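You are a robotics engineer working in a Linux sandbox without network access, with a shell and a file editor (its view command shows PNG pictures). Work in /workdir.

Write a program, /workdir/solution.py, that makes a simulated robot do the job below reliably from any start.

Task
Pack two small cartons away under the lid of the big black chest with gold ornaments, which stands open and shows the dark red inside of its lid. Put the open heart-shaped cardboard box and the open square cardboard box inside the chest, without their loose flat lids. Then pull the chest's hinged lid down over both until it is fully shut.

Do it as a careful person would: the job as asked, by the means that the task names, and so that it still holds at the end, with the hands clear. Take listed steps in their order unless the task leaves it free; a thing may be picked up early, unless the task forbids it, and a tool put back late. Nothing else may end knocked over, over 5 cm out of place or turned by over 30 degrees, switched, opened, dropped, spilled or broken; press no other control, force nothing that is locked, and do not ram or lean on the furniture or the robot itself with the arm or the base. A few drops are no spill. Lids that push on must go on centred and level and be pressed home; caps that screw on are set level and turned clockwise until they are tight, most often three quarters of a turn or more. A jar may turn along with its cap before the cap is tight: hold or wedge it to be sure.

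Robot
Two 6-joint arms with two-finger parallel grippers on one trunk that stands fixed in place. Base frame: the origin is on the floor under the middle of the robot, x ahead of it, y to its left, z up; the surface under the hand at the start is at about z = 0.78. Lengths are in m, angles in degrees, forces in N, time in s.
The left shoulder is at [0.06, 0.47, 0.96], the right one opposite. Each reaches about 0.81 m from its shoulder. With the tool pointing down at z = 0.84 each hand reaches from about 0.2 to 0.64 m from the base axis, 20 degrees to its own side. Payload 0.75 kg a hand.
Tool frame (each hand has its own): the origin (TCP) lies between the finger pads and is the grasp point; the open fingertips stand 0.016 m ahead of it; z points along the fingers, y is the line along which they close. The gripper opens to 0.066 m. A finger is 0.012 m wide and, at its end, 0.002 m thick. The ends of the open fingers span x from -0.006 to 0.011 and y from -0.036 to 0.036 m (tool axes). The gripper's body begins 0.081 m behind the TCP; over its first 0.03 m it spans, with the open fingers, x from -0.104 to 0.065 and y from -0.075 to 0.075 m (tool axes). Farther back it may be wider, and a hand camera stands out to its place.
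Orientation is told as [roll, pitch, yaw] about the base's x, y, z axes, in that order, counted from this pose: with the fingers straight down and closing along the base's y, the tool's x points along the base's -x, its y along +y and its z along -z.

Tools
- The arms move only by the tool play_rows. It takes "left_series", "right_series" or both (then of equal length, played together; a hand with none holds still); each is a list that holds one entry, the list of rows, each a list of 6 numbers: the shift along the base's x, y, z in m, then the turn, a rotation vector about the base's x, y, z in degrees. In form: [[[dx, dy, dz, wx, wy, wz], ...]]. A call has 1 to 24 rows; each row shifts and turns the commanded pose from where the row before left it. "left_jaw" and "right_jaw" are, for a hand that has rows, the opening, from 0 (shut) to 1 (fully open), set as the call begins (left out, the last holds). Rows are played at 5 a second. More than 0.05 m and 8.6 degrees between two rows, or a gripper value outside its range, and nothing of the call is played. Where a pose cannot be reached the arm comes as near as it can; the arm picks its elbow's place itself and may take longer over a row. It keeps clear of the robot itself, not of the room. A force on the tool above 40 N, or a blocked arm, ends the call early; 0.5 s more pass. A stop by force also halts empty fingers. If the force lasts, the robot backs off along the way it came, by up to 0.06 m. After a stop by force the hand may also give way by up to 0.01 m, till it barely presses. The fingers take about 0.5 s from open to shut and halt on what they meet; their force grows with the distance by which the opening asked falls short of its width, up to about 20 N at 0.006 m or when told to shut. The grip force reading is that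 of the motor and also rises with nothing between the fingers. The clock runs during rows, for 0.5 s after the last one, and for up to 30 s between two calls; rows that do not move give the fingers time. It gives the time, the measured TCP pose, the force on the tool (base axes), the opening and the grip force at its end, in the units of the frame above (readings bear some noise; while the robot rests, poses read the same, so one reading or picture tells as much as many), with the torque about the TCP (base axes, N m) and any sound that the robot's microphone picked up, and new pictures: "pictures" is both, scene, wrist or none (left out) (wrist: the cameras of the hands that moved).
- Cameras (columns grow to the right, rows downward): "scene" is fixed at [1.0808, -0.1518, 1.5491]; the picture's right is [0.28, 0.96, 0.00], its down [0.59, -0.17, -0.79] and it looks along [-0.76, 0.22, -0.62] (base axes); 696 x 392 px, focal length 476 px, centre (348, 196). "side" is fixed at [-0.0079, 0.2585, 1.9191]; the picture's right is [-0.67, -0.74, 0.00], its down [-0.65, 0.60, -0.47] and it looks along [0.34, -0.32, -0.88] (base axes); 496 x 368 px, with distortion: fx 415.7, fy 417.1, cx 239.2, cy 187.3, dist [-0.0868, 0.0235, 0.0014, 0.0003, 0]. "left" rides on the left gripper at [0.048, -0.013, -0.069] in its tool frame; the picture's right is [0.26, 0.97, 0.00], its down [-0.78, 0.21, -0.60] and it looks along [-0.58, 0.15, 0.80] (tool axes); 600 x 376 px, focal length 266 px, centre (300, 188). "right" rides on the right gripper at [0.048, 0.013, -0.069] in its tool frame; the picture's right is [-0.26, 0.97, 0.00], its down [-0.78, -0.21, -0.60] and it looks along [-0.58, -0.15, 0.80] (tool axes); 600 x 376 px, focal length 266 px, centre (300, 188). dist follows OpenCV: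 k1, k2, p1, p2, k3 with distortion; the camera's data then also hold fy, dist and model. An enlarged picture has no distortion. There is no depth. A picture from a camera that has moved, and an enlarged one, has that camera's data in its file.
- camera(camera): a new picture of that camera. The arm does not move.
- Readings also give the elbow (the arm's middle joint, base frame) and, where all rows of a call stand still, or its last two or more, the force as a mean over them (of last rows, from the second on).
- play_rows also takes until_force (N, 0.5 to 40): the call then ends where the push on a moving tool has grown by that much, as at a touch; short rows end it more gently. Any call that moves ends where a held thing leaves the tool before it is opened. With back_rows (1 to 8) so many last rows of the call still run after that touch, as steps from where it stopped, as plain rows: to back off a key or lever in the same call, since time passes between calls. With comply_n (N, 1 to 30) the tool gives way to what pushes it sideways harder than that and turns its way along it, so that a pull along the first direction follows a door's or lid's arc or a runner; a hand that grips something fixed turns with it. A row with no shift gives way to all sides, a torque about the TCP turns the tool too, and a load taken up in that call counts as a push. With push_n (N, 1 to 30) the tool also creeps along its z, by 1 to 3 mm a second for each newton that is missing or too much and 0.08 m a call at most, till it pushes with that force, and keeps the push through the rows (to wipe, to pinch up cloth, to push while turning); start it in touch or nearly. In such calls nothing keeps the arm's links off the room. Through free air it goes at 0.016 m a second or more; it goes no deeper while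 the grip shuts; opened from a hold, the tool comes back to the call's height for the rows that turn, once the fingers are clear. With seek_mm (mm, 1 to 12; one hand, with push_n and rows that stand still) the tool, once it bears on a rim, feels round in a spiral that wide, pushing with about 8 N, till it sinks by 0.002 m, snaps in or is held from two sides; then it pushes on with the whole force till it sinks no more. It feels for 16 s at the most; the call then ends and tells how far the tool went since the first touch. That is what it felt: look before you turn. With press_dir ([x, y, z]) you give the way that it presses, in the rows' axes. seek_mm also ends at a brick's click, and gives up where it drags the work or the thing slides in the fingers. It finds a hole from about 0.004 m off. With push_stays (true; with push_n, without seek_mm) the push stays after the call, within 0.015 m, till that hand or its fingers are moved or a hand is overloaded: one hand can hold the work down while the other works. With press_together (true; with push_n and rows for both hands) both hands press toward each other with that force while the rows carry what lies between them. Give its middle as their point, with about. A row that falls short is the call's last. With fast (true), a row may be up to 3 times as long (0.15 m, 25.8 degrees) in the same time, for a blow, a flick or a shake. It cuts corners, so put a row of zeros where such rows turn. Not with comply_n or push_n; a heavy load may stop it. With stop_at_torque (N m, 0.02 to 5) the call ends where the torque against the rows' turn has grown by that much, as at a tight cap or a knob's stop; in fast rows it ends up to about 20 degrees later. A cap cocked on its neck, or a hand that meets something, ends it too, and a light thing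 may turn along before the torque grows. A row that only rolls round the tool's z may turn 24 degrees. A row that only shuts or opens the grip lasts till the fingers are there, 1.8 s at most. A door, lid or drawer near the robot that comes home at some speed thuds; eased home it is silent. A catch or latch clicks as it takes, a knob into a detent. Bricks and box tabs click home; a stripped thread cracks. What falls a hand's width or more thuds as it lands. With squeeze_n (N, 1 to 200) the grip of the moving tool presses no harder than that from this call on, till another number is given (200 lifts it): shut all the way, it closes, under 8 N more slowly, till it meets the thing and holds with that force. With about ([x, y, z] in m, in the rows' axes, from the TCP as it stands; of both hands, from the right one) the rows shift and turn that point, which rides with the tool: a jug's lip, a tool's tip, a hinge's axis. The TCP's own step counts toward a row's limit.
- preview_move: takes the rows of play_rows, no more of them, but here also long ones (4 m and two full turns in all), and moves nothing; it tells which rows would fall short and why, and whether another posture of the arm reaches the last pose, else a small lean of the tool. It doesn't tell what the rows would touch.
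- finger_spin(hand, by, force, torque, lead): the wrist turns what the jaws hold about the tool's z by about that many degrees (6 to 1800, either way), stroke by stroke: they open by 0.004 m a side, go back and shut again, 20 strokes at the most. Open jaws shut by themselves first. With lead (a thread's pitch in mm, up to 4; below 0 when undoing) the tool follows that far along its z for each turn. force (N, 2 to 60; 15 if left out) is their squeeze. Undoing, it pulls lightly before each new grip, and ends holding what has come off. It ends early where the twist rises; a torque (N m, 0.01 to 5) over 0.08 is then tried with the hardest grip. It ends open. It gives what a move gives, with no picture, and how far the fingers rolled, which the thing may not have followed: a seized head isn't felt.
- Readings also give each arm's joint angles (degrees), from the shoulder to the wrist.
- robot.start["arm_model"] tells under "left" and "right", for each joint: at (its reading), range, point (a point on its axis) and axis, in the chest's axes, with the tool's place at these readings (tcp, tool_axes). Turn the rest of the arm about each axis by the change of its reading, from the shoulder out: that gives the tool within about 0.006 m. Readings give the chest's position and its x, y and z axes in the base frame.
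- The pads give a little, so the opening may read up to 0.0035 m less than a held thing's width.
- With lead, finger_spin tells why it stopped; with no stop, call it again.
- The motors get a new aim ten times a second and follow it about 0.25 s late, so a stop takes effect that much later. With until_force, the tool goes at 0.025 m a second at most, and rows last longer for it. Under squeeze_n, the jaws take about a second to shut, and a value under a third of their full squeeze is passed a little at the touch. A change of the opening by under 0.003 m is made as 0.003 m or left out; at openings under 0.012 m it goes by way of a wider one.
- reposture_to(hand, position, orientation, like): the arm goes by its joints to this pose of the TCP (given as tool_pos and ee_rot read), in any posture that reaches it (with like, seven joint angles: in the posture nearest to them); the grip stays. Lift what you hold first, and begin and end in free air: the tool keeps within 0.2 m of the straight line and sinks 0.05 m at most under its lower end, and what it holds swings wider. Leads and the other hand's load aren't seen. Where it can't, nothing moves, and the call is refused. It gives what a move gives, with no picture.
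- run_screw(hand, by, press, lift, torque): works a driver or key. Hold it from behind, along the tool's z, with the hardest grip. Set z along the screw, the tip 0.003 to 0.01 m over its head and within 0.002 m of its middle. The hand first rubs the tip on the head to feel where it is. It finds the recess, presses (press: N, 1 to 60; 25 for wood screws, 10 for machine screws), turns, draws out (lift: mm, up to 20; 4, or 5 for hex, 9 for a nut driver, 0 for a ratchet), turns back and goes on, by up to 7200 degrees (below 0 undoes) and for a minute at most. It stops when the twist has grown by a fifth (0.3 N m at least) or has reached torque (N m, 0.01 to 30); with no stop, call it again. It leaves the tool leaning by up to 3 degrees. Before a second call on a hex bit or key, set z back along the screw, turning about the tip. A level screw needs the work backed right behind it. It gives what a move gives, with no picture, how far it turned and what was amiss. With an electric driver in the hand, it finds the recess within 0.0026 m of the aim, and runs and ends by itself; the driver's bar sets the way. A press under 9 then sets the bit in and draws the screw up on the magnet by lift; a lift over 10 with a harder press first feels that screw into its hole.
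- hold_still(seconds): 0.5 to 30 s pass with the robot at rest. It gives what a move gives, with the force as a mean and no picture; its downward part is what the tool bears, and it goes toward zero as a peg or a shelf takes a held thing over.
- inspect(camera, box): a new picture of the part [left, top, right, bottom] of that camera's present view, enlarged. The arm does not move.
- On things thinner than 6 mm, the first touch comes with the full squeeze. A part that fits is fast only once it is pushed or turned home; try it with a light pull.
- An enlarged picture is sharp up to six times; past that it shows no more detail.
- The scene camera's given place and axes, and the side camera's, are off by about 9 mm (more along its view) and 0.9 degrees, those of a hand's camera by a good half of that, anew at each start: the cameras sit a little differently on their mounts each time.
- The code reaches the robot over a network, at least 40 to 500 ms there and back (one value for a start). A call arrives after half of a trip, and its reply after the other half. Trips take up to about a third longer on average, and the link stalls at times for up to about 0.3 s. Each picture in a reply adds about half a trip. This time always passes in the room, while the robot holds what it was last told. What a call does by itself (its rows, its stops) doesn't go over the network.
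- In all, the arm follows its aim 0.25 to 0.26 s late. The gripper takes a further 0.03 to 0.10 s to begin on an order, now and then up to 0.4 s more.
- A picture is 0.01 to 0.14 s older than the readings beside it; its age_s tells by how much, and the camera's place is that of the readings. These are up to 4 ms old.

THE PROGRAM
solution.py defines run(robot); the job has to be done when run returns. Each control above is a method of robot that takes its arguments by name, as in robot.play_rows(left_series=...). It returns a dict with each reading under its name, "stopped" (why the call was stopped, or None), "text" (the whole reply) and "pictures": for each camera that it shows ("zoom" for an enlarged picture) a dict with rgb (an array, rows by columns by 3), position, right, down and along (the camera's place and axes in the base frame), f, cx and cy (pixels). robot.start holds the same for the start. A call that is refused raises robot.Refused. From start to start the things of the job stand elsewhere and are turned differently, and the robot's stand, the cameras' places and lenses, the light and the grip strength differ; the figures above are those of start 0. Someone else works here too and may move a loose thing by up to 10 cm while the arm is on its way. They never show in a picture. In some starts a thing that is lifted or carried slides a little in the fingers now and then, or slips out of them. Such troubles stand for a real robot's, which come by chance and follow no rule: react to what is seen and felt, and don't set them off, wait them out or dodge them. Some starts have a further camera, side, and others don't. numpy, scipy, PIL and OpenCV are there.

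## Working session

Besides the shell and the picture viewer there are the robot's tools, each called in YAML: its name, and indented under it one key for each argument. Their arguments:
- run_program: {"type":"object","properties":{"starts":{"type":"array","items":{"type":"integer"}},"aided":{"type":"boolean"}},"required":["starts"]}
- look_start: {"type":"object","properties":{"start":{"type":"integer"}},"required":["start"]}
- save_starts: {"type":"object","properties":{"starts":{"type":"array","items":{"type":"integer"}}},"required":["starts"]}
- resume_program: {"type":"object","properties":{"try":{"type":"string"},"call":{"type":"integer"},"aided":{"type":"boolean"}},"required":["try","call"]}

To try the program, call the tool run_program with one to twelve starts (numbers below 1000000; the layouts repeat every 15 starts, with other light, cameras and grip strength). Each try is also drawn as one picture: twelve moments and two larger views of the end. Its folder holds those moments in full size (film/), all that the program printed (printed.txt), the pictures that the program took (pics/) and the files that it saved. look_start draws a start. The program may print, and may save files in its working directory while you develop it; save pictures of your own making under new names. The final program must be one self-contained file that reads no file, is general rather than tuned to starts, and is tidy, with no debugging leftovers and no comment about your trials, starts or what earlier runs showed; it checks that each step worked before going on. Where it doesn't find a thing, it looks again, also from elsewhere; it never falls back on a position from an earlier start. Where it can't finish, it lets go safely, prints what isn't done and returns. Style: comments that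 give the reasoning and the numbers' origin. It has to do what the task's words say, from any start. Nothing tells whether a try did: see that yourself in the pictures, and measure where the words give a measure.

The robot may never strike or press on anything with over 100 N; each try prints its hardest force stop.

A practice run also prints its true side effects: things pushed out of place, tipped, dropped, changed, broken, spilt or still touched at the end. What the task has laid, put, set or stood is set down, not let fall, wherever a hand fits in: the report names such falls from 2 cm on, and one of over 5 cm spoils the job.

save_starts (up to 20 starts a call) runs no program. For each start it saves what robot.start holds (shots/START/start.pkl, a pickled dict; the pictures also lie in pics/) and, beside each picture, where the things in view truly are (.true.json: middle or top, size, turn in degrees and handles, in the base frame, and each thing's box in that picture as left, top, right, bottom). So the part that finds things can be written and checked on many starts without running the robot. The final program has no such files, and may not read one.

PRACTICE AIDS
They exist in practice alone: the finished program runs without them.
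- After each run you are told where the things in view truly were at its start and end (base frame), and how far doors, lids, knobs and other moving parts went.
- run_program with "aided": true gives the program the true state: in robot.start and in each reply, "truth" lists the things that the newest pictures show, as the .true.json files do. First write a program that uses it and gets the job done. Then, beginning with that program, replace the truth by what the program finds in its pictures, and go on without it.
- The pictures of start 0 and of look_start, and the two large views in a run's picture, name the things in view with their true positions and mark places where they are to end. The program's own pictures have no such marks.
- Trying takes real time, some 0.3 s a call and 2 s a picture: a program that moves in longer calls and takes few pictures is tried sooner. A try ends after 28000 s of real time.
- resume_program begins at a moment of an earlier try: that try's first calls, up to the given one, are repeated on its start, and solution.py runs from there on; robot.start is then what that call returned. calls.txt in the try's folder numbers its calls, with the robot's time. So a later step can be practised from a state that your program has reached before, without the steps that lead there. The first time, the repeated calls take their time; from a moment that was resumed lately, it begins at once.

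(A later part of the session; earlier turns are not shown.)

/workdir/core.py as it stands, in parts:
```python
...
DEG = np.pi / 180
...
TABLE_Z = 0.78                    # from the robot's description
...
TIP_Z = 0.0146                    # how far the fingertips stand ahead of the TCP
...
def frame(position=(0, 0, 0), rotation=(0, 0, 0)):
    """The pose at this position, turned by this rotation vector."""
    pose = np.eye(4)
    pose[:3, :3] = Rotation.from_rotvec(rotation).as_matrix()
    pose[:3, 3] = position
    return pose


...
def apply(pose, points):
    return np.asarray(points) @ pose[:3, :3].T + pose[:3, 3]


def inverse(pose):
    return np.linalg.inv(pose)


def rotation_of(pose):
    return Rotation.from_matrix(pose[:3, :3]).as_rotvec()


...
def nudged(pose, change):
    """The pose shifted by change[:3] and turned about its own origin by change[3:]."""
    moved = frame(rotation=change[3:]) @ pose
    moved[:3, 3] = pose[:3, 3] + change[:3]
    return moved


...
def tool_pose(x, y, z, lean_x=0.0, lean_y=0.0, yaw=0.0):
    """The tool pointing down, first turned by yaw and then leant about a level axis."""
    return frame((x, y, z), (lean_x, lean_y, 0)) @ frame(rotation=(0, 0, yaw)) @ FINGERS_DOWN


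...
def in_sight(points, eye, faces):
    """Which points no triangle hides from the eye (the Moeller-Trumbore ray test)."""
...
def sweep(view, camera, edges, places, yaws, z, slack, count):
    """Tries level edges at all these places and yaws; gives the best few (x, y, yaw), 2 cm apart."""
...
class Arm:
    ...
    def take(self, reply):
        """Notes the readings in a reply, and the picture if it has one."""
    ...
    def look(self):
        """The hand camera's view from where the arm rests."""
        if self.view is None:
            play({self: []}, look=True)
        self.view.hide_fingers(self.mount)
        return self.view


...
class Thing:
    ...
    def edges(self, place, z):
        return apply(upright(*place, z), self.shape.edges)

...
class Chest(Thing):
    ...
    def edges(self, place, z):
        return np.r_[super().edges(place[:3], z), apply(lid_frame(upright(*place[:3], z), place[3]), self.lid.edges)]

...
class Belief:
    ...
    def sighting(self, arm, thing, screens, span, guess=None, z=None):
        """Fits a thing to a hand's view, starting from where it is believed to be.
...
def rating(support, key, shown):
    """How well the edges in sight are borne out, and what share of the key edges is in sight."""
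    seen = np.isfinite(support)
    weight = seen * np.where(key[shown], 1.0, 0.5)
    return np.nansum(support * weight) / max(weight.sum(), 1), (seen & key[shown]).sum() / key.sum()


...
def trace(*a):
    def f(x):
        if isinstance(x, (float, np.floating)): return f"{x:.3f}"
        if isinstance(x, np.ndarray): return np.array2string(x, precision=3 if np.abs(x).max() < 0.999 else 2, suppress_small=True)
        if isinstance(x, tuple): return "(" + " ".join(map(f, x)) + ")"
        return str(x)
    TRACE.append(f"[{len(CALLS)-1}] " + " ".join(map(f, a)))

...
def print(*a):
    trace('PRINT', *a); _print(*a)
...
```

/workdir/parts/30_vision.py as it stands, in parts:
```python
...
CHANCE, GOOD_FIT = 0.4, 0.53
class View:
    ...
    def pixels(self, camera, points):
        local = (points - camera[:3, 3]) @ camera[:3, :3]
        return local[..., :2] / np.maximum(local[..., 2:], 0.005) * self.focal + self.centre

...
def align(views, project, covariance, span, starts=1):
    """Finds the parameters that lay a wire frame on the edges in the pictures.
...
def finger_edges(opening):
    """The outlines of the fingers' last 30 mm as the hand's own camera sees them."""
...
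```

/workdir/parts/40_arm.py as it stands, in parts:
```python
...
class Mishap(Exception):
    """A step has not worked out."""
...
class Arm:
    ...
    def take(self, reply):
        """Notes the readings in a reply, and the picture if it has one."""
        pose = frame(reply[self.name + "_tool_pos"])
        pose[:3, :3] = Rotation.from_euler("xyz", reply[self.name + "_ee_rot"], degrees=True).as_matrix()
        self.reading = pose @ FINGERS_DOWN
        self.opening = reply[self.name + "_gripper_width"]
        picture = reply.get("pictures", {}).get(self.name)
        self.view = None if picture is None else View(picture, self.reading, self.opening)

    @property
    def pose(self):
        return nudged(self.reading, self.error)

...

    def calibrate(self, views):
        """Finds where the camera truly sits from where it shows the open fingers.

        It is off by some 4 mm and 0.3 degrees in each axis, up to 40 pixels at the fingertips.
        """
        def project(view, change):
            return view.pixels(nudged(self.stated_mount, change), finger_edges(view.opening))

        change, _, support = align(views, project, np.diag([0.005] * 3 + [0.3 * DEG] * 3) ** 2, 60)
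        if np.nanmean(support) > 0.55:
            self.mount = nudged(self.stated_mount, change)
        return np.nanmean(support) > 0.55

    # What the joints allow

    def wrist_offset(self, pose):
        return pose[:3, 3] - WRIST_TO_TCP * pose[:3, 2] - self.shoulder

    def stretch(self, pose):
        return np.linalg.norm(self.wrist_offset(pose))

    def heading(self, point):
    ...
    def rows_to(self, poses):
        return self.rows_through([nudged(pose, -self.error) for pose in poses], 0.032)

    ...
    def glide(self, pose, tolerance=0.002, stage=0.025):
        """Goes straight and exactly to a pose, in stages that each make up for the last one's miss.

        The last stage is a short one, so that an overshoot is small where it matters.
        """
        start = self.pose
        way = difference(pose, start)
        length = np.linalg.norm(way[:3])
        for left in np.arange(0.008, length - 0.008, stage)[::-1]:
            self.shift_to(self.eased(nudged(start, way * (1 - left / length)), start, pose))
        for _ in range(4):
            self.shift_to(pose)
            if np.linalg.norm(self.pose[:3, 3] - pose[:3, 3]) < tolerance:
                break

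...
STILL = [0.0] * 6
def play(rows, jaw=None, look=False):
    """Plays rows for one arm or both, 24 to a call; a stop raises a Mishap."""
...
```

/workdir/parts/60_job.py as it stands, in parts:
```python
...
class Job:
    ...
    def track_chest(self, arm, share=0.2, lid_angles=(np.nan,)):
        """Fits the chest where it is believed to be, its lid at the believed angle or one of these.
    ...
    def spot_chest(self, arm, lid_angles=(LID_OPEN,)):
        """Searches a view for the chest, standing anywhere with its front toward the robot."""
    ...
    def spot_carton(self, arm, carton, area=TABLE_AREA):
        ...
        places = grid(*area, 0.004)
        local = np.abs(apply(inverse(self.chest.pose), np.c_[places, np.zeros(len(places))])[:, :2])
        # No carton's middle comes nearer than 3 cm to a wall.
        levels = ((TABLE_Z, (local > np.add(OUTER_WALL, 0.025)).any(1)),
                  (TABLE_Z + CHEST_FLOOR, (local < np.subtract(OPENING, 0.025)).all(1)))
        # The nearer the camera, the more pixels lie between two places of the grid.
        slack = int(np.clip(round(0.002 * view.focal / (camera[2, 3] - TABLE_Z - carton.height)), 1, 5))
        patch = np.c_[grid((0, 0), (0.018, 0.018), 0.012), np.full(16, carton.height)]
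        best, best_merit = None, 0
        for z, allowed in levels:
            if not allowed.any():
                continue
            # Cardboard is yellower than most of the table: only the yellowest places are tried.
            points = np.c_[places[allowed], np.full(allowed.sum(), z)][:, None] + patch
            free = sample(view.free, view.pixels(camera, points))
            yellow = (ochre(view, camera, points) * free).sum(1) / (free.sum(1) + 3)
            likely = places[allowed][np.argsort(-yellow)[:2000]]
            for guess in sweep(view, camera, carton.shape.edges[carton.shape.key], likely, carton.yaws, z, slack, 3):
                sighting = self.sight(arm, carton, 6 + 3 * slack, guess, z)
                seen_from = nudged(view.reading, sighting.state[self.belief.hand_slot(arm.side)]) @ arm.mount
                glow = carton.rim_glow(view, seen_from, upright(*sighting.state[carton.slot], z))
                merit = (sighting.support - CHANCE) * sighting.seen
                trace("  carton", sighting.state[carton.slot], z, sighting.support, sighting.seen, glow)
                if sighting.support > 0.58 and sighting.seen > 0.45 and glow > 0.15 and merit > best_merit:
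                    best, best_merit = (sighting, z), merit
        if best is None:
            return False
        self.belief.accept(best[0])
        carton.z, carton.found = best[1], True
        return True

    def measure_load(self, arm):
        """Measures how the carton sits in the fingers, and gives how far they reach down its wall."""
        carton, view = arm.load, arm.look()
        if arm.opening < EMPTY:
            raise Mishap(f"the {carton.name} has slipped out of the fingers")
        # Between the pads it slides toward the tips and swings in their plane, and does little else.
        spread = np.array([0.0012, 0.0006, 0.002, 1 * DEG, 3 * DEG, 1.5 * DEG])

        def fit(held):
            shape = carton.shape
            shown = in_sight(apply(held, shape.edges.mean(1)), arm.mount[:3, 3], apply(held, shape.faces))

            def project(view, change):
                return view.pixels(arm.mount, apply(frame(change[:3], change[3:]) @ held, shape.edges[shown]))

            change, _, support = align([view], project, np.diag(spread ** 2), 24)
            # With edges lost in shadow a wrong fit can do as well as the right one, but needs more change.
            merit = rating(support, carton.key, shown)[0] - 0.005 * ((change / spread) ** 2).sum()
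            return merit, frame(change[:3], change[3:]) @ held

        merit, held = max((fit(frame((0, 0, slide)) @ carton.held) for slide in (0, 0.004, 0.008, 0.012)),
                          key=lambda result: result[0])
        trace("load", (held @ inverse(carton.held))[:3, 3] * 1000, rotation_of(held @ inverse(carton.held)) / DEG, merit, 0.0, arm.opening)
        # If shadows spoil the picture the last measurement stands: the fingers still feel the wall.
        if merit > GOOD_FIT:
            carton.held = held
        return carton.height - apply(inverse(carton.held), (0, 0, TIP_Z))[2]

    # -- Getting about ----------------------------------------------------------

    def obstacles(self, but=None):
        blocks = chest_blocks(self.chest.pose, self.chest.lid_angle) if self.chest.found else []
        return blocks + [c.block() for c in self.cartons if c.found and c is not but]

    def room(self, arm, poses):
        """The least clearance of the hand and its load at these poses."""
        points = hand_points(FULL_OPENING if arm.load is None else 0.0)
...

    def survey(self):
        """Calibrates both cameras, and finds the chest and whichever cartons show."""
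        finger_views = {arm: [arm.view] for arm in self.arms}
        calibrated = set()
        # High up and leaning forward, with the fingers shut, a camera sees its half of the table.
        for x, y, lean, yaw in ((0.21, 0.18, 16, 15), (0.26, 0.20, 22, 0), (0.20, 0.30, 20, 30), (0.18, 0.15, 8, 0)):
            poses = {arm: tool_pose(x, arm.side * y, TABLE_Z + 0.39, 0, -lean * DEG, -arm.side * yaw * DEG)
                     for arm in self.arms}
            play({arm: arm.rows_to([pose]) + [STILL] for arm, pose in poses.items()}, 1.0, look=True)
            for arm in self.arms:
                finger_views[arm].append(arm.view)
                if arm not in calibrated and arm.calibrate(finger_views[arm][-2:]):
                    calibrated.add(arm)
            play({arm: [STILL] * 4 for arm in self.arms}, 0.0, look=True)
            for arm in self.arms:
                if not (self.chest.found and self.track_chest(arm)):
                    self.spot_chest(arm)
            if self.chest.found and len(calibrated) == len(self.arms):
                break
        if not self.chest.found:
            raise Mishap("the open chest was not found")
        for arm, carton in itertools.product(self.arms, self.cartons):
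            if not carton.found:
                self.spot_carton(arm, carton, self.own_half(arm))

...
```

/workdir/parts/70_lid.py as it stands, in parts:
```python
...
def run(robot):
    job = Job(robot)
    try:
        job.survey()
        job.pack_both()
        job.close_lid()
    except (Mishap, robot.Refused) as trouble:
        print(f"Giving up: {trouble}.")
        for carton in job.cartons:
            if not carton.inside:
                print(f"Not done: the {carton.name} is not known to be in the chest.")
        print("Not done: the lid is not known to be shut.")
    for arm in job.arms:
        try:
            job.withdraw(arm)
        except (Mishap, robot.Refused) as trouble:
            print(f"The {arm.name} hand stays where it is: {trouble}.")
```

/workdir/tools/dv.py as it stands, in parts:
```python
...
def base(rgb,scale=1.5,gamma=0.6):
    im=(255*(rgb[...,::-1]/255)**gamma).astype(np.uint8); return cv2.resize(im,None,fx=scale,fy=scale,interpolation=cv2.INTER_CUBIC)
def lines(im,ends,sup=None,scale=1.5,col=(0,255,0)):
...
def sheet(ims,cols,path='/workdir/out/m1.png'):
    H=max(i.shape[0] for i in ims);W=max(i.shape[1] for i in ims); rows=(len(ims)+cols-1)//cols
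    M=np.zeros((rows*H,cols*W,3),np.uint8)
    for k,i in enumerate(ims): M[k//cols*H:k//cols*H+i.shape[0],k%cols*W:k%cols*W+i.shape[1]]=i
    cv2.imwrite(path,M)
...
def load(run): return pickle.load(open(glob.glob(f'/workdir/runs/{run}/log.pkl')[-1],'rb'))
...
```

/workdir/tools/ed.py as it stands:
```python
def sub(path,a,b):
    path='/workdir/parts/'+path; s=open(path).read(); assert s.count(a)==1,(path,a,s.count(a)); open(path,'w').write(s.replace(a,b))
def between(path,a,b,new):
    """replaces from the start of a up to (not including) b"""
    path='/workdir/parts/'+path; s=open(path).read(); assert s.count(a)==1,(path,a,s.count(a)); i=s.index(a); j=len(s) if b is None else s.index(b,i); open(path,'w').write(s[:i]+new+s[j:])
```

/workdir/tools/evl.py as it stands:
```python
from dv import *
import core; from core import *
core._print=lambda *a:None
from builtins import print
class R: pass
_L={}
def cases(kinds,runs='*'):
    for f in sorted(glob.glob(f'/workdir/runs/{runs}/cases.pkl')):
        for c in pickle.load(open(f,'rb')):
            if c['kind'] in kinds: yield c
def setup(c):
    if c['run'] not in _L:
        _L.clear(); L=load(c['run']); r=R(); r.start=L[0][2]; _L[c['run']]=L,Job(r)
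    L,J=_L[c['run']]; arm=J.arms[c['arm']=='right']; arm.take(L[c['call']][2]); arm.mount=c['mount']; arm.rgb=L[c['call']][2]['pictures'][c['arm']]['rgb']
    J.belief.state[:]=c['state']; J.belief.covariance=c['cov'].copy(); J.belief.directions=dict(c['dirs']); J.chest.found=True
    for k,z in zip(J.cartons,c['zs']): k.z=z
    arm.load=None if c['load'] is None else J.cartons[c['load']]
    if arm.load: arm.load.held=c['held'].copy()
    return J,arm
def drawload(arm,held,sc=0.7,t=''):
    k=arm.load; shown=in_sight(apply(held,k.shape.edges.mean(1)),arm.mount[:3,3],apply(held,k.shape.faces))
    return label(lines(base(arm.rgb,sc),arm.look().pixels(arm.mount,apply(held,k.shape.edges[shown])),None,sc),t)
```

View /workdir/out/m1.png

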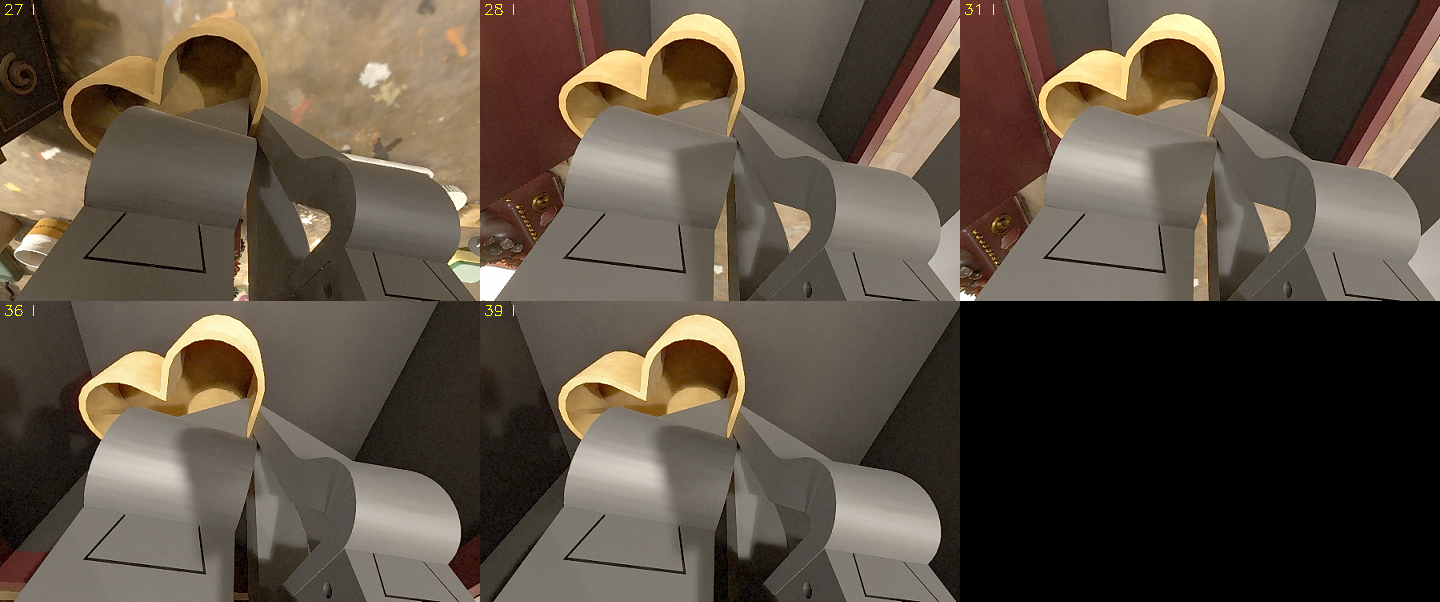

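```bash
cd /workdir/tools && export OMP_NUM_THREADS=1 OPENBLAS_NUM_THREADS=1; python cases.py 018_start73 018_start63 018_start68 > /dev/null & python cases.py 018_start71 018_start72 018_start74 >/dev/null; wait; rm -f ../out/m1.png; python - <<'E'
from evl import *
np.set_printoptions(precision=1,suppress=True,linewidth=150)
ims=[]
for c in cases(['load'],'018_start73'):
    if c['call'] not in (23,27,36): continue
    J,arm=setup(c); k=arm.load; v=arm.look(); held=c['held']; ims.append(drawload(arm,held,0.85,'prior'))
    best=None
    for slide in (0,.005,.01):
        held=frame((0,0,slide))@c['held']
        for span in (60,20):
            shown=in_sight(apply(held,k.shape.edges.mean(1)),arm.mount[:3,3],apply(held,k.shape.faces))
            ch,_,sup=align([v],lambda v,ch:v.pixels(arm.mount,apply(frame(ch[:3],ch[3:])@held,k.shape.edges[shown])),np.diag(np.array([0.005,0.002,0.005,4*DEG,10*DEG,3*DEG])**2),span)
            held=frame(ch[:3],ch[3:])@held
        s=rating(sup,k.key,shown)[0]
        if best is None or s>best[0]: best=(s,held)
    D=best[1]@inverse(c['held']); print(c['call'],best[0],D[:3,3]*1000,rotation_of(D)/DEG); ims.append(drawload(arm,best[1],0.85,'loose'))
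sheet([i[:220] for i in ims],2)
E
grep -h load ../runs/018_*/trace.txt | awk '{print $(NF-2)}' | sort -n | head -12 | tr '\n' ' '
```

```text
23 0.7399399178196925 [0.1 3.7 3.5] [ 0.1 -0.9  2.2]
27 0.6739299535736193 [0.1 3.7 3.6] [ 0.3 -0.8  2.3]
36 0.7570006081395946 [-0.9  3.7 11.2] [0.1 3.8 2.4]
0.369 0.378 0.379 0.383 0.414 0.491 0.607 0.659 0.667 0.670 0.676 0.676 
```

View /workdir/out/m1.png

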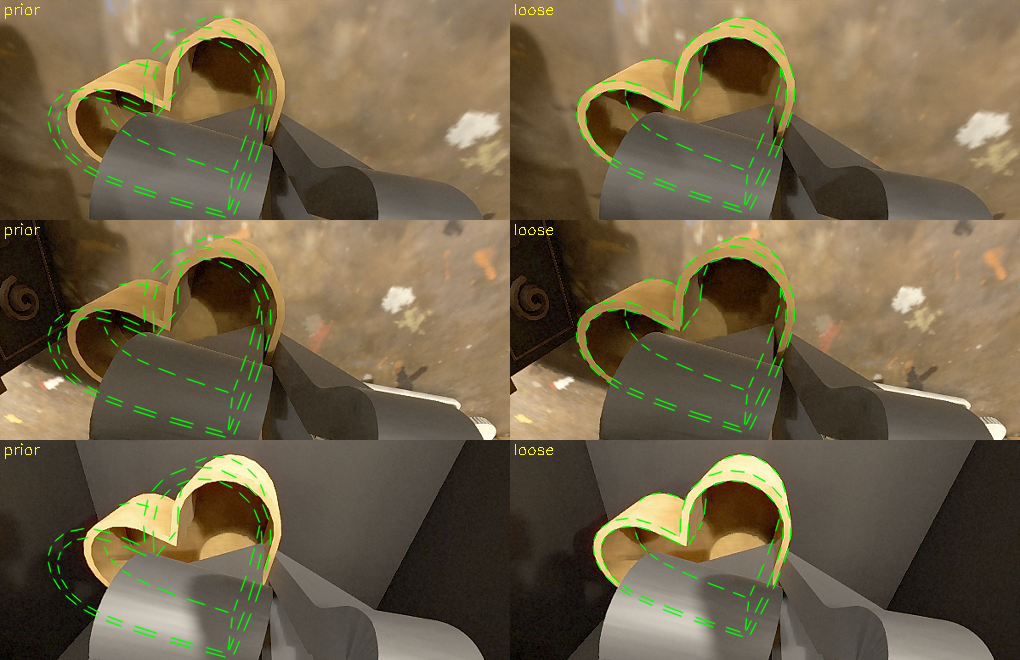

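```bash
cd /workdir/tools && cat > tcal.py <<'E'
from evl import *
import os
np.set_printoptions(precision=1,suppress=True,linewidth=150)
ims=[]
for run in sorted(os.listdir('/workdir/runs')):
    if run<'014' or run in('016_start57','017_start63','017_start68'): continue
    L=load(run); r=R(); r.start=L[0][2]; J=Job(r); s=run[-2:]
    for arm in J.arms:
        V=[arm.view]; arm.take(L[1][2]); V.append(arm.view)
        pr=lambda v,ch:v.pixels(nudged(arm.stated_mount,ch),finger_edges(v.opening))
        cov=np.diag([0.005]*3+[0.3*DEG]*3)**2
        ch,cv,sup=align(V,pr,cov,60)
        W=[]
        for n,k,o in L[2:]:
            if arm.name in o.get('pictures',{}) and o[arm.name+'_gripper_width']>0.02: arm.take(o); W.append(arm.view)
        ch2,_,sup2=align(V+W[:8],pr,cov,60,4)
        s+=f" | {np.nanmean(sup):.2f} {ch[:3]*1000} sd{np.sqrt(np.diag(cv))[:3]*1000} d{(ch2-ch)[:3]*1000} {np.nanmean(sup2):.2f}"
        if run[-2:]=='73' and arm.name=='left':
            for i in (0,1):
                for c in (ch,ch2): ims.append(lines(base(L[i][2]['pictures'][arm.name]['rgb'],1.2),pr(V[i],c),None,1.2))
    print(s)
if os.path.exists('/workdir/out/m1.png'): os.remove('/workdir/out/m1.png')
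sheet([i[80:330] for i in ims],2)
E
python tcal.py
```

```text
30 | 0.77 [-11.7  -4.2   4.9] sd[0.2 0.4 0.2] d[-0.1  0.4 -0.2] 0.70 | 0.90 [-1.2 -3.5  6.6] sd[0.2 0.4 0.2] d[0. 0. 0.] 0.90
34 | 0.83 [-1.1  2.3  0.9] sd[0.2 0.4 0.2] d[ 0.1  0.7 -0.1] 0.75 | 0.91 [ 4.1 -5.2 -2.4] sd[0.3 0.5 0.2] d[ 0.1 -0.6 -0.1] 0.80
35 | 0.91 [-4.4  1.6  0.7] sd[0.2 0.4 0.2] d[-0.   0.7  0. ] 0.76 | 0.96 [ 3.9 -6.3 -1.9] sd[0.2 0.5 0.2] d[-0.1 -0.4 -0.1] 0.84
42 | 0.85 [ 6.9 -4.7 -8.1] sd[0.3 0.5 0.3] d[ 0.3  1.1 -0.1] 0.74 | 0.89 [ 0.3  4.8 -3.1] sd[0.3 0.4 0.3] d[-0.2 -0.1 -0. ] 0.81
45 | 0.82 [-7.5  1.2 -0.2] sd[0.2 0.4 0.2] d[-0.   1.1 -0.1] 0.73 | 0.90 [-2.7  1.4  5.3] sd[0.2 0.4 0.2] d[-0.2 -1.2 -0.5] 0.82
49 | 0.90 [ 4.2 -6.4 -8.8] sd[0.3 0.5 0.3] d[-0.1  1.2 -0.6] 0.80 | 0.84 [  7.    1.3 -11.7] sd[0.3 0.5 0.3] d[-0.3 -1.6 -0.4] 0.76
50 | 0.87 [ 1.2 -1.4 -1.5] sd[0.3 0.4 0.3] d[ 0.1  0.4 -0. ] 0.76 | 0.86 [-6.3  2.6  1.4] sd[0.2 0.4 0.2] d[-0.  -0.7 -0.2] 0.73
57 | 0.85 [-0.2 -4.6 -2.6] sd[0.3 0.4 0.3] d[-0.1  1.2 -0.4] 0.76 | 0.89 [-4.4  2.7 -6. ] sd[0.3 0.4 0.3] d[0. 0. 0.] 0.89
60 | 0.86 [ 4.1 -1.  -1.5] sd[0.3 0.5 0.3] d[-0.1  1.4 -0.5] 0.78 | 0.90 [-1.1  2.9 -6.4] sd[0.3 0.4 0.3] d[ 0.3 -1.  -0.5] 0.82
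64 | 0.88 [ 2.3 -4.2  1.4] sd[0.2 0.4 0.3] d[ 0.   1.4 -0.4] 0.77 | 0.90 [10.8 -0.2 -9.7] sd[0.3 0.5 0.3] d[ 0.  -0.2 -0.2] 0.76
65 | 0.87 [-5.1  0.3  4.7] sd[0.2 0.4 0.2] d[-0.2  0.5 -0.2] 0.77 | 0.89 [ 0.1  0.3 -0.8] sd[0.2 0.4 0.2] d[ 0.1 -0.8 -0.3] 0.76
61 | 0.87 [ 5.4 -0.3 -3.5] sd[0.3 0.5 0.3] d[ 0.   1.2 -0.1] 0.79 | 0.88 [-5.9  3.5  5.4] sd[0.2 0.4 0.2] d[ 0.2 -1.1 -0.5] 0.76
62 | 0.91 [-6.  -1.8  1.9] sd[0.2 0.4 0.2] d[-0.   0.9 -0.3] 0.80 | 0.95 [-1.9 -0.7  7.1] sd[0.2 0.4 0.2] d[ 0.  -0.9 -0.3] 0.79
66 | 0.89 [ 1.3  4.4 -1.1] sd[0.2 0.5 0.2] d[-0.1  0.5  0.1] 0.82 | 0.91 [ 0.8 -1.5 -6.8] sd[0.3 0.5 0.3] d[-0.2 -0.8 -0.3] 0.83
67 | 0.84 [-2.8  4.5  4.5] sd[0.2 0.4 0.2] d[-0.1  0.9 -0.1] 0.72 | 0.89 [ 3.7 -0.7 -9.9] sd[0.3 0.5 0.3] d[-0.3 -1.2 -0.1] 0.81
69 | 0.88 [  1.4  -3.1 -13.8] sd[0.3 0.5 0.3] d[-0.5  0.5 -0.4] 0.81 | 0.85 [ 0.4 -1.6  1.3] sd[0.2 0.4 0.2] d[ 0.1 -0.9 -0.1] 0.79
70 | 0.86 [ 1.4  3.5 -6.6] sd[0.3 0.5 0.3] d[ 0.   1.2 -0.1] 0.78 | 0.91 [-6.  -5.8  5.2] sd[0.2 0.4 0.2] d[-0.1 -1.1 -0.2] 0.80
63 | 0.81 [-0.9  2.1  7.3] sd[0.2 0.4 0.2] d[-0.1  1.9 -0.5] 0.71 | 0.85 [-1.8  7.6 -4.7] sd[0.3 0.4 0.3] d[ 0.2 -1.1 -0.4] 0.80
68 | 0.82 [ 4.1  1.4 -5. ] sd[0.3 0.5 0.3] d[ 0.1  1.3 -0.2] 0.81 | 0.89 [-7.3 -2.5  9.7] sd[0.2 0.3 0.2] d[-0.  -1.8 -0.5] 0.72
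71 | 0.84 [-2.4 -3.4  6.1] sd[0.2 0.4 0.2] d[ 0.3  1.2 -0.2] 0.69 | 0.92 [ 2.4 -1.5 -3.4] sd[0.3 0.5 0.3] d[-0.1 -1.  -0.2] 0.79
72 | 0.87 [-6.7 -2.1  2. ] sd[0.2 0.4 0.2] d[-0.1  0.9 -0.2] 0.79 | 0.86 [ 1.  -2.  -4.7] sd[0.3 0.5 0.3] d[-0.2  0.1 -0.2] 0.79
73 | 0.78 [-6.3  2.   0.5] sd[0.2 0.4 0.3] d[ 1.7 -2.8 -7.4] 0.82 | 0.88 [-0.9  6.4 -3.5] sd[0.3 0.4 0.3] d[ 0.2 -1.2 -0.7] 0.73
74 | 0.83 [-0.7  1.1 -2.7] sd[0.3 0.4 0.3] d[-0.   1.4 -0.3] 0.77 | 0.92 [  5.4  -2.1 -11.9] sd[0.3 0.5 0.3] d[-0.2 -0.7 -0.4] 0.85
```

View /workdir/out/m1.png

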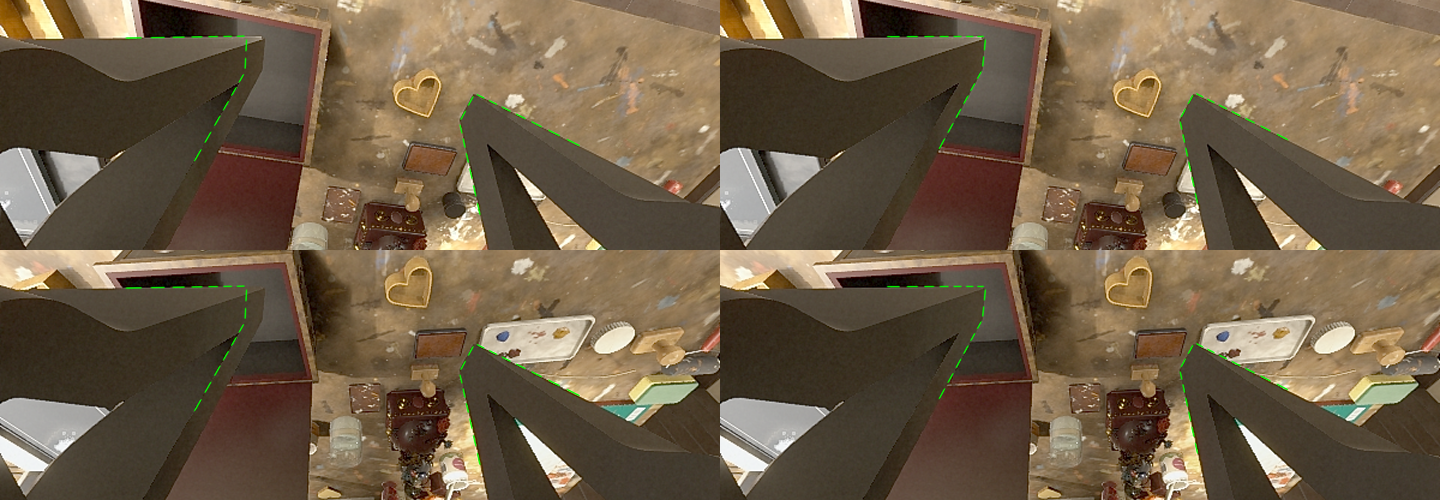

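```bash
cd /workdir/tools && python - <<'E'
from dv import *
import os,re
A=[]
for run in sorted(os.listdir('/workdir/runs')):
    if run<'015': continue
    L=load(run); T=open(f'/workdir/runs/{run}/trace.txt').read()
    fl={int(a):b for a,b in re.findall(r'\[(\d+)\] at (?:floor|grip) (\[.*?\])',T)}
    for i,(n,k,o) in enumerate(L[1:],1):
        for h in('left','right'):
            if h+'_series' in k: A.append((o[h+'_contact_force'][2],run[-2:]+run[2],i,o[h+'_tool_pos'][2],fl.get(i,'')))
F=np.array([a[0] for a in A]); Z=np.array([a[3] for a in A]); print(np.percentile(F[Z>0.835],[0,1,50,99,100]))
print([(a[0],a[1],a[2],round(a[3],3),a[4]) for a in A if a[0]>10])
e=np.array([[float(x) for x in a[4][1:-1].split()] for a in A if a[4]]); print(len(e),np.percentile(e[:,2],[0,5,50,95,100]),np.abs(e[:,:2]).max())
E
```

```text
[-18.7   -12.1    -2.6    10.128  13.2  ]
[(11.6, '455', 1, 1.167, ''), (10.6, '455', 45, 0.816, ''), (10.9, '505', 1, 1.166, ''), (10.3, '505', 2, 1.166, ''), (10.6, '575', 1, 1.167, ''), (10.1, '575', 2, 1.167, ''), (10.6, '576', 1, 1.167, ''), (10.1, '576', 2, 1.167, ''), (10.1, '576', 38, 0.815, '[-1.05  1.04 -0.88]'), (11.6, '606', 1, 1.167, ''), (11.6, '646', 1, 1.17, ''), (13.2, '646', 1, 1.166, ''), (10.3, '656', 2, 1.167, ''), (11.0, '617', 1, 1.169, ''), (11.8, '627', 1, 1.167, ''), (10.5, '637', 1, 1.169, ''), (10.5, '667', 1, 1.167, ''), (10.5, '667', 1, 1.17, ''), (12.1, '677', 1, 1.17, ''), (11.2, '677', 1, 1.169, ''), (12.8, '687', 91, 0.811, ''), (18.2, '687', 92, 0.811, ''), (18.5, '687', 93, 0.811, '[-1.57 -1.42 -4.41]'), (10.3, '697', 1, 1.169, ''), (12.5, '707', 1, 1.167, ''), (11.8, '707', 2, 1.167, ''), (11.2, '688', 1, 1.168, ''), (10.1, '688', 54, 0.812, '[-0.67 -0.99 -1.49]'), (10.4, '688', 101, 0.819, ''), (11.7, '688', 102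, 0.816, '[-1.25 -0.4  -1.49]'), (11.8, '718', 1, 1.169, ''), (11.4, '718', 2, 1.169, ''), (11.1, '728', 1, 1.166, ''), (12.1, '738', 1, 1.168, ''), (13.3, '738', 16, 0.798, ''), (14.5, '738', 17, 0.798, ''), (17.5, '738', 18, 0.798, ''), (21.1, '738', 19, 0.798, '[-0.62  0.56 -2.85]'), (22.2, '738', 20, 0.798, ''), (14.9, '738', 40, 0.811, ''), (20.9, '738', 41, 0.811, ''), (15.0, '738', 44, 0.811, '[ -1.93   3.01 -10.95]'), (12.5, '748', 1, 1.17, '')]
90 [-10.95    -1.7045  -0.284    1.1755   2.35  ] 3.01
```

```bash
cd /workdir/tools && python - <<'E'
from ed import *
f='40_arm.py'
sub(f,'''        self.opening = reply[self.name + "_gripper_width"]
''','''        self.opening = reply[self.name + "_gripper_width"]
        # In free air friction reads as up to 13 N upward; more is a touch.
        self.touching = reply[self.name + "_contact_force"][2] > 14
''')
sub(f,'''            if np.linalg.norm(self.pose[:3, 3] - pose[:3, 3]) < tolerance:
''','''            if self.touching or np.linalg.norm(self.pose[:3, 3] - pose[:3, 3]) < tolerance:
''')
between(f,'    def calibrate(self, views):','    # What the joints allow','''    def calibrate(self, views):
        """Finds where the camera truly sits from where it shows the open fingers; tells if it has.

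        It is off by some 5 mm and 0.3 degrees in each axis, up to 50 pixels at the fingertips.
        """
        def project(view, change):
            return view.pixels(nudged(self.stated_mount, change), finger_edges(view.opening))

        change, _, support = align(views, project, np.diag([0.005] * 3 + [0.3 * DEG] * 3) ** 2, 60, 4)
        self.mount = nudged(self.stated_mount, change)
        trace("calibrate", change[:3] * 1000, np.nanmean(support))
        return np.nanmean(support) > GOOD_FIT

''')
f='60_job.py'
between(f,'    def survey(self):','        if not self.chest.found:\n            raise','''    def hover(self, x, y, height, lean, yaw, jaw):
        """Both hands look from mirrored poses high over the table, leant forward and turned inward (degrees)."""
        poses = {arm: tool_pose(x, arm.side * y, TABLE_Z + height, 0, -lean * DEG, -arm.side * yaw * DEG)
                 for arm in self.arms}
        play({arm: arm.rows_to([pose]) + [STILL] * 3 for arm, pose in poses.items()}, jaw, look=True)

    def calibrate(self):
        """The fingers are as dark as the chest, so they are also shown against the table's two ends."""
        views = {arm: [arm.view] for arm in self.arms}
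        for place in ((0.22, 0.42, 0.32, -8, 0), (0.20, 0.34, 0.34, 0, -35), (0.26, 0.46, 0.34, 0, 30)):
            self.hover(*place, jaw=1.0)
            for arm in self.arms:
                views[arm].append(arm.view)
        if not all([arm.calibrate(views[arm]) for arm in self.arms]):
            raise Mishap("a hand's camera does not show its fingers")

    def survey(self):
        """Finds the chest, and whichever cartons show."""
        # High up and leaning forward, with the fingers shut, a camera sees its half of the table.
        for x, y, lean, yaw in ((0.21, 0.18, 16, 15), (0.26, 0.20, 22, 0), (0.20, 0.30, 20, 30), (0.18, 0.15, 8, 0)):
            self.hover(x, y, 0.39, lean, yaw, jaw=0.0)
            for arm in self.arms:
                if not (self.chest.found and self.track_chest(arm)):
                    self.spot_chest(arm)
            if self.chest.found:
                break
''')
sub('70_lid.py','''        job.survey()
''','''        job.calibrate()
        job.survey()
''')
between(f,'        # Between the pads it slides toward','    # -- Getting about','''
        def fit(slide, looseness):
            # Between the pads it slides toward the tips and swings in their plane, and does little else.
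            spread = looseness * np.array([0.0012, 0.0007, 0.002, 1 * DEG, 3 * DEG, 1.5 * DEG])
            shape, held = carton.shape, frame((0, 0, slide)) @ carton.held
            shown = in_sight(apply(held, shape.edges.mean(1)), arm.mount[:3, 3], apply(held, shape.faces))

            def project(view, change):
                return view.pixels(arm.mount, apply(frame(change[:3], change[3:]) @ held, shape.edges[shown]))

            change, _, support = align([view], project, np.diag(spread ** 2), 24 * looseness)
            # With edges lost in shadow a wrong fit can do as well as the right one, but needs more change.
            merit = rating(support, carton.key, shown)[0] - 0.005 * ((change / spread) ** 2).sum()
            return merit, frame(change[:3], change[3:]) @ held

        # If shadows spoil every fit the last measurement stands, as the fingers still feel the wall.
        for looseness in (1, 3):
            merit, held = max((fit(slide, looseness) for slide in (0, 0.004, 0.008, 0.012)), key=lambda pair: pair[0])
            trace("load", (held @ inverse(carton.held))[:3, 3] * 1000, rotation_of(held @ inverse(carton.held)) / DEG, merit, 0.0, arm.opening)
            if merit > GOOD_FIT:
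                carton.held = held
                break
        return carton.height - apply(inverse(carton.held), (0, 0, TIP_Z))[2]

''')
sub(f,'''            for guess in sweep(view, camera, carton.shape.edges[carton.shape.key], likely, carton.yaws, z, slack, 3):
''','''            guesses = sweep(view, camera, carton.shape.edges[carton.key], likely, carton.yaws, z, slack, 3)
            if np.linalg.norm(places[allowed] - carton.place[:2], axis=1).min() < 0.004:
                guesses.append(carton.place.copy())
            for guess in guesses:
''')
sub(f,'''        best, best_merit = None, 0
''','''        best, best_merit = None, 0.1        # a quarter of the rim has to fit well, or half of it fairly
''')
sub(f,'sighting.support > 0.58 and sighting.seen > 0.45 and glow > 0.15 and merit > best_merit','sighting.support > 0.58 and glow > 0.15 and merit > best_merit')
E
cd .. && python build.py && python -c "import solution"
```

```text
(no output)
```

run_program:
  starts: [73,75,76,77,78,79]

```text
start 73: the program ran to its end; ended at 302 s after 141 calls; force stops 0; side effects: none; picture: runs/019_start73/film.png
truly, at the start (base frame, m): heart box middle [0.418, 0.266, 0.794], turned 129.0 degrees; black chest top [0.42, 0.0, 0.786], turned -90.0 degrees; square box middle [0.406, -0.274, 0.797], turned -168.0 degrees; black chest lid middle [0.558, 0.0, 0.973], turned to 100.0 degrees (shut 0.0, open 100.0); blank film middle [0.365, -0.61, 0.78], its own corners [[0.47, -0.462, 0.78], [0.26, -0.462, 0.78], [0.26, -0.758, 0.78], [0.47, -0.759, 0.78]], 100% lying open; black chest middle [0.42, 0.0, 0.83], turned -90.0 degrees; power key middle [0.55, -0.632, 0.831], slid to -0.0 (shut 0.0, open 0.002)
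truly, at the end (base frame, m): heart box middle [0.445, 0.054, 0.8], turned -149.0 degrees; square box middle [0.389, -0.036, 0.803], turned -105.0 degrees; black chest lid middle [0.42, 0.0, 0.904], turned to -0.0 degrees (shut 0.0, open 100.0); blank film middle [0.365, -0.61, 0.78], its own corners [[0.47, -0.462, 0.78], [0.26, -0.462, 0.78], [0.26, -0.758, 0.78], [0.47, -0.759, 0.78]], 100% lying open; power key middle [0.55, -0.632, 0.831], slid to -0.0 (shut 0.0, open 0.002); palette middle [0.55, 0.495, 0.786], turned -87.0 degrees; ink pad middle [0.54, 0.325, 0.787], turned -90.0 degrees
truly, parts that move: black chest lid turns from 0 (shut) to 100 (open) degrees: 100 at the start, -0 to 100 on the way, -0 at the end; power key slides from 0 (shut) to 2 (open) mm: -0 at the start, -0 to -0 on the way, -0 at the end; plant spray bottle trigger turns from 0 (shut) to 20 (open) degrees: -0 at the start, -0 to -0 on the way, -0 at the end; printer tray slides from 0 (shut) to 348 (open) mm: 0 at the start, 0 to 0 on the way, 0 at the end; print key slides from 0 (shut) to 2 (open) mm: -0 at the start, -0 to -0 on the way, -0 at the end; clean key slides from 0 (shut) to 2 (open) mm: -0 at the start, -0 to -0 on the way, -0 at the end
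Trying again: the heart-shaped box is no longer where it was.
Both boxes stand in the chest.
The lid is shut.

start 75: the program ran to its end; ended at 257 s after 133 calls; force stops 0; side effects: none; picture: runs/019_start75/film.png
truly, at the start (base frame, m): heart box middle [0.373, 0.154, 0.794], turned 75.0 degrees; black chest top [0.42, -0.05, 0.786], turned -90.0 degrees; square box middle [0.482, -0.262, 0.797], turned 107.0 degrees; black chest lid middle [0.558, -0.05, 0.973], turned to 100.0 degrees (shut 0.0, open 100.0); black chest middle [0.42, -0.05, 0.83], turned -90.0 degrees
truly, at the end (base frame, m): heart box middle [0.448, 0.001, 0.8], turned -151.0 degrees; black chest top [0.42, -0.05, 0.786], turned -90.0 degrees; square box middle [0.39, -0.084, 0.803], turned 165.0 degrees; black chest lid middle [0.42, -0.05, 0.904], turned to -0.0 degrees (shut 0.0, open 100.0); blank film middle [0.365, -0.66, 0.78], its own corners [[0.47, -0.512, 0.78], [0.26, -0.512, 0.78], [0.26, -0.809, 0.78], [0.47, -0.809, 0.78]], 100% lying open; palette middle [0.55, 0.445, 0.786], turned -88.0 degrees
truly, parts that move: black chest lid turns from 0 (shut) to 100 (open) degrees: 100 at the start, -0 to 100 on the way, -0 at the end; plant spray bottle trigger turns from 0 (shut) to 20 (open) degrees: -0 at the start, -0 to -0 on the way, -0 at the end; printer tray slides from 0 (shut) to 348 (open) mm: 0 at the start, 0 to 0 on the way, 0 at the end; power key slides from 0 (shut) to 2 (open) mm: -0 at the start, -0 to -0 on the way, -0 at the end; print key slides from 0 (shut) to 2 (open) mm: -0 at the start, -0 to -0 on the way, -0 at the end; lamp switch turns from -11 (shut) to 11 (open) degrees: 11 at the start, 11 to 11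 on the way, 11 at the end; printer lid turns from 0 (shut) to 105 (open) degrees: -0 at the start, -0 to -0 on the way, -0 at the end; lamp arm turns from 0 (shut) to 80 (open) degrees: 0 at the start, 0 to 0 on the way, 0 at the end
Both boxes stand in the chest.
The lid is shut.

start 76: the program ran to its end; ended at 312 s after 131 calls; force stops 0; side effects: none; picture: runs/019_start76/film.png
truly, at the start (base frame, m): heart box middle [0.351, 0.254, 0.794], turned -45.0 degrees; black chest top [0.42, 0.0, 0.786], turned -90.0 degrees; square box middle [0.465, -0.21, 0.797], turned 38.0 degrees; black chest lid middle [0.558, 0.0, 0.973], turned to 100.0 degrees (shut 0.0, open 100.0); black chest middle [0.42, 0.0, 0.83], turned -90.0 degrees
truly, at the end (base frame, m): heart box middle [0.443, 0.043, 0.8], turned -32.0 degrees; black chest top [0.42, 0.0, 0.786], turned -90.0 degrees; square box middle [0.388, -0.036, 0.803], turned 165.0 degrees; black chest lid middle [0.42, 0.0, 0.904], turned to -0.0 degrees (shut 0.0, open 100.0); blank film middle [0.365, -0.61, 0.78], its own corners [[0.47, -0.462, 0.78], [0.26, -0.462, 0.78], [0.26, -0.758, 0.78], [0.47, -0.759, 0.78]], 100% lying open; palette middle [0.55, 0.495, 0.786], turned -87.0 degrees; power key middle [0.55, -0.632, 0.831], slid to -0.0 (shut 0.0, open 0.002); ink pad middle [0.54, 0.325, 0.787], turned -90.0 degrees
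truly, parts that move: black chest lid turns from 0 (shut) to 100 (open) degrees: 100 at the start, -0 to 100 on the way, -0 at the end; power key slides from 0 (shut) to 2 (open) mm: -0 at the start, -0 to -0 on the way, -0 at the end; plant spray bottle trigger turns from 0 (shut) to 20 (open) degrees: -0 at the start, -0 to -0 on the way, -0 at the end; printer tray slides from 0 (shut) to 348 (open) mm: 0 at the start, 0 to 0 on the way, 0 at the end; print key slides from 0 (shut) to 2 (open) mm: -0 at the start, -0 to -0 on the way, -0 at the end
Both boxes stand in the chest.
The lid is shut.

start 77: the program ran to its end; ended at 395 s after 176 calls; force stops 0; side effects: none; picture: runs/019_start77/film.png
truly, at the start (base frame, m): heart box middle [0.482, 0.259, 0.794], turned -119.0 degrees; black chest top [0.42, 0.05, 0.786], turned -90.0 degrees; square box middle [0.481, -0.159, 0.797], turned -94.0 degrees; black chest lid middle [0.558, 0.05, 0.973], turned to 100.0 degrees (shut 0.0, open 100.0); blank film middle [0.365, -0.56, 0.78], its own corners [[0.47, -0.412, 0.78], [0.26, -0.412, 0.78], [0.26, -0.708, 0.78], [0.47, -0.709, 0.78]], 100% lying open; black chest middle [0.42, 0.05, 0.83], turned -90.0 degrees; power key middle [0.55, -0.582, 0.831], slid to -0.0 (shut 0.0, open 0.002)
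truly, at the end (base frame, m): heart box middle [0.389, 0.103, 0.8], turned 164.0 degrees; square box middle [0.423, 0.002, 0.803], turned -90.0 degrees; black chest lid middle [0.42, 0.05, 0.904], turned to -0.0 degrees (shut 0.0, open 100.0); blank film middle [0.365, -0.56, 0.78], its own corners [[0.47, -0.412, 0.78], [0.26, -0.412, 0.78], [0.26, -0.708, 0.78], [0.47, -0.709, 0.78]], 100% lying open; power key middle [0.55, -0.582, 0.831], slid to -0.0 (shut 0.0, open 0.002); ink pad middle [0.54, 0.375, 0.787], turned -90.0 degrees; palette middle [0.55, 0.545, 0.786], turned -87.0 degrees
truly, parts that move: black chest lid turns from 0 (shut) to 100 (open) degrees: 100 at the start, -0 to 100 on the way, -0 at the end; power key slides from 0 (shut) to 2 (open) mm: -0 at the start, -0 to -0 on the way, -0 at the end; plant spray bottle trigger turns from 0 (shut) to 20 (open) degrees: -0 at the start, -0 to -0 on the way, -0 at the end; printer tray slides from 0 (shut) to 348 (open) mm: 0 at the start, 0 to 0 on the way, 0 at the end
Trying again: the square box has slid too far down the fingers.
Both boxes stand in the chest.
The lid is shut.

start 78: the program ran to its end; ended at 367 s after 147 calls; force stops 0; side effects: none; picture: runs/019_start78/film.png
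truly, at the start (base frame, m): heart box middle [0.41, 0.207, 0.794], turned 176.0 degrees; black chest top [0.42, 0.0, 0.786], turned -90.0 degrees; square box middle [0.401, -0.259, 0.797], turned -33.0 degrees; black chest lid middle [0.558, 0.0, 0.973], turned to 100.0 degrees (shut 0.0, open 100.0); black chest middle [0.42, 0.0, 0.83], turned -90.0 degrees
truly, at the end (base frame, m): heart box middle [0.443, 0.051, 0.8], turned -151.0 degrees; square box middle [0.422, -0.048, 0.803], turned -90.0 degrees; black chest lid middle [0.42, 0.0, 0.904], turned to -0.0 degrees (shut 0.0, open 100.0); blank film middle [0.365, -0.61, 0.78], its own corners [[0.47, -0.462, 0.78], [0.26, -0.462, 0.78], [0.26, -0.758, 0.78], [0.47, -0.759, 0.78]], 100% lying open; palette middle [0.55, 0.495, 0.786], turned -87.0 degrees; power key middle [0.55, -0.632, 0.831], slid to -0.0 (shut 0.0, open 0.002); ink pad middle [0.54, 0.325, 0.787], turned -90.0 degrees
truly, parts that move: black chest lid turns from 0 (shut) to 100 (open) degrees: 100 at the start, -0 to 100 on the way, -0 at the end; power key slides from 0 (shut) to 2 (open) mm: -0 at the start, -0 to -0 on the way, -0 at the end; plant spray bottle trigger turns from 0 (shut) to 20 (open) degrees: -0 at the start, -0 to -0 on the way, -0 at the end; printer tray slides from 0 (shut) to 348 (open) mm: 0 at the start, 0 to 0 on the way, 0 at the end
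Trying again: the square box is no longer where it was.
Both boxes stand in the chest.
The lid is shut.

start 79: the program ran to its end; ended at 315 s after 142 calls; force stops 0; side effects: none; picture: runs/019_start79/film.png
truly, at the start (base frame, m): heart box middle [0.482, 0.249, 0.794], turned 164.0 degrees; black chest top [0.47, -0.05, 0.786], turned -90.0 degrees; square box middle [0.439, -0.335, 0.797], turned -80.0 degrees; black chest lid middle [0.608, -0.05, 0.973], turned to 100.0 degrees (shut 0.0, open 100.0); black chest middle [0.47, -0.05, 0.83], turned -90.0 degrees
truly, at the end (base frame, m): heart box middle [0.459, 0.002, 0.8], turned -150.0 degrees; black chest top [0.47, -0.05, 0.786], turned -90.0 degrees; square box middle [0.494, -0.1, 0.803], turned 0.0 degrees; black chest lid middle [0.47, -0.05, 0.904], turned to -0.0 degrees (shut 0.0, open 100.0); blank film middle [0.415, -0.66, 0.78], its own corners [[0.52, -0.512, 0.78], [0.31, -0.512, 0.78], [0.31, -0.809, 0.78], [0.52, -0.809, 0.78]], 100% lying open
truly, parts that move: black chest lid turns from 0 (shut) to 100 (open) degrees: 100 at the start, -0 to 100 on the way, -0 at the end; plant spray bottle trigger turns from 0 (shut) to 20 (open) degrees: -0 at the start, -0 to -0 on the way, -0 at the end; printer tray slides from 0 (shut) to 348 (open) mm: 0 at the start, 0 to 0 on the way, 0 at the end; power key slides from 0 (shut) to 2 (open) mm: -0 at the start, -0 to -0 on the way, -0 at the end; print key slides from 0 (shut) to 2 (open) mm: -0 at the start, -0 to -0 on the way, -0 at the end; printer lid turns from 0 (shut) to 105 (open) degrees: -0 at the start, -0 to -0 on the way, -0 at the end; lamp arm turns from 0 (shut) to 80 (open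) degrees: 0 at the start, 0 to 0 on the way, 0 at the end
Both boxes stand in the chest.
The lid is shut.
```

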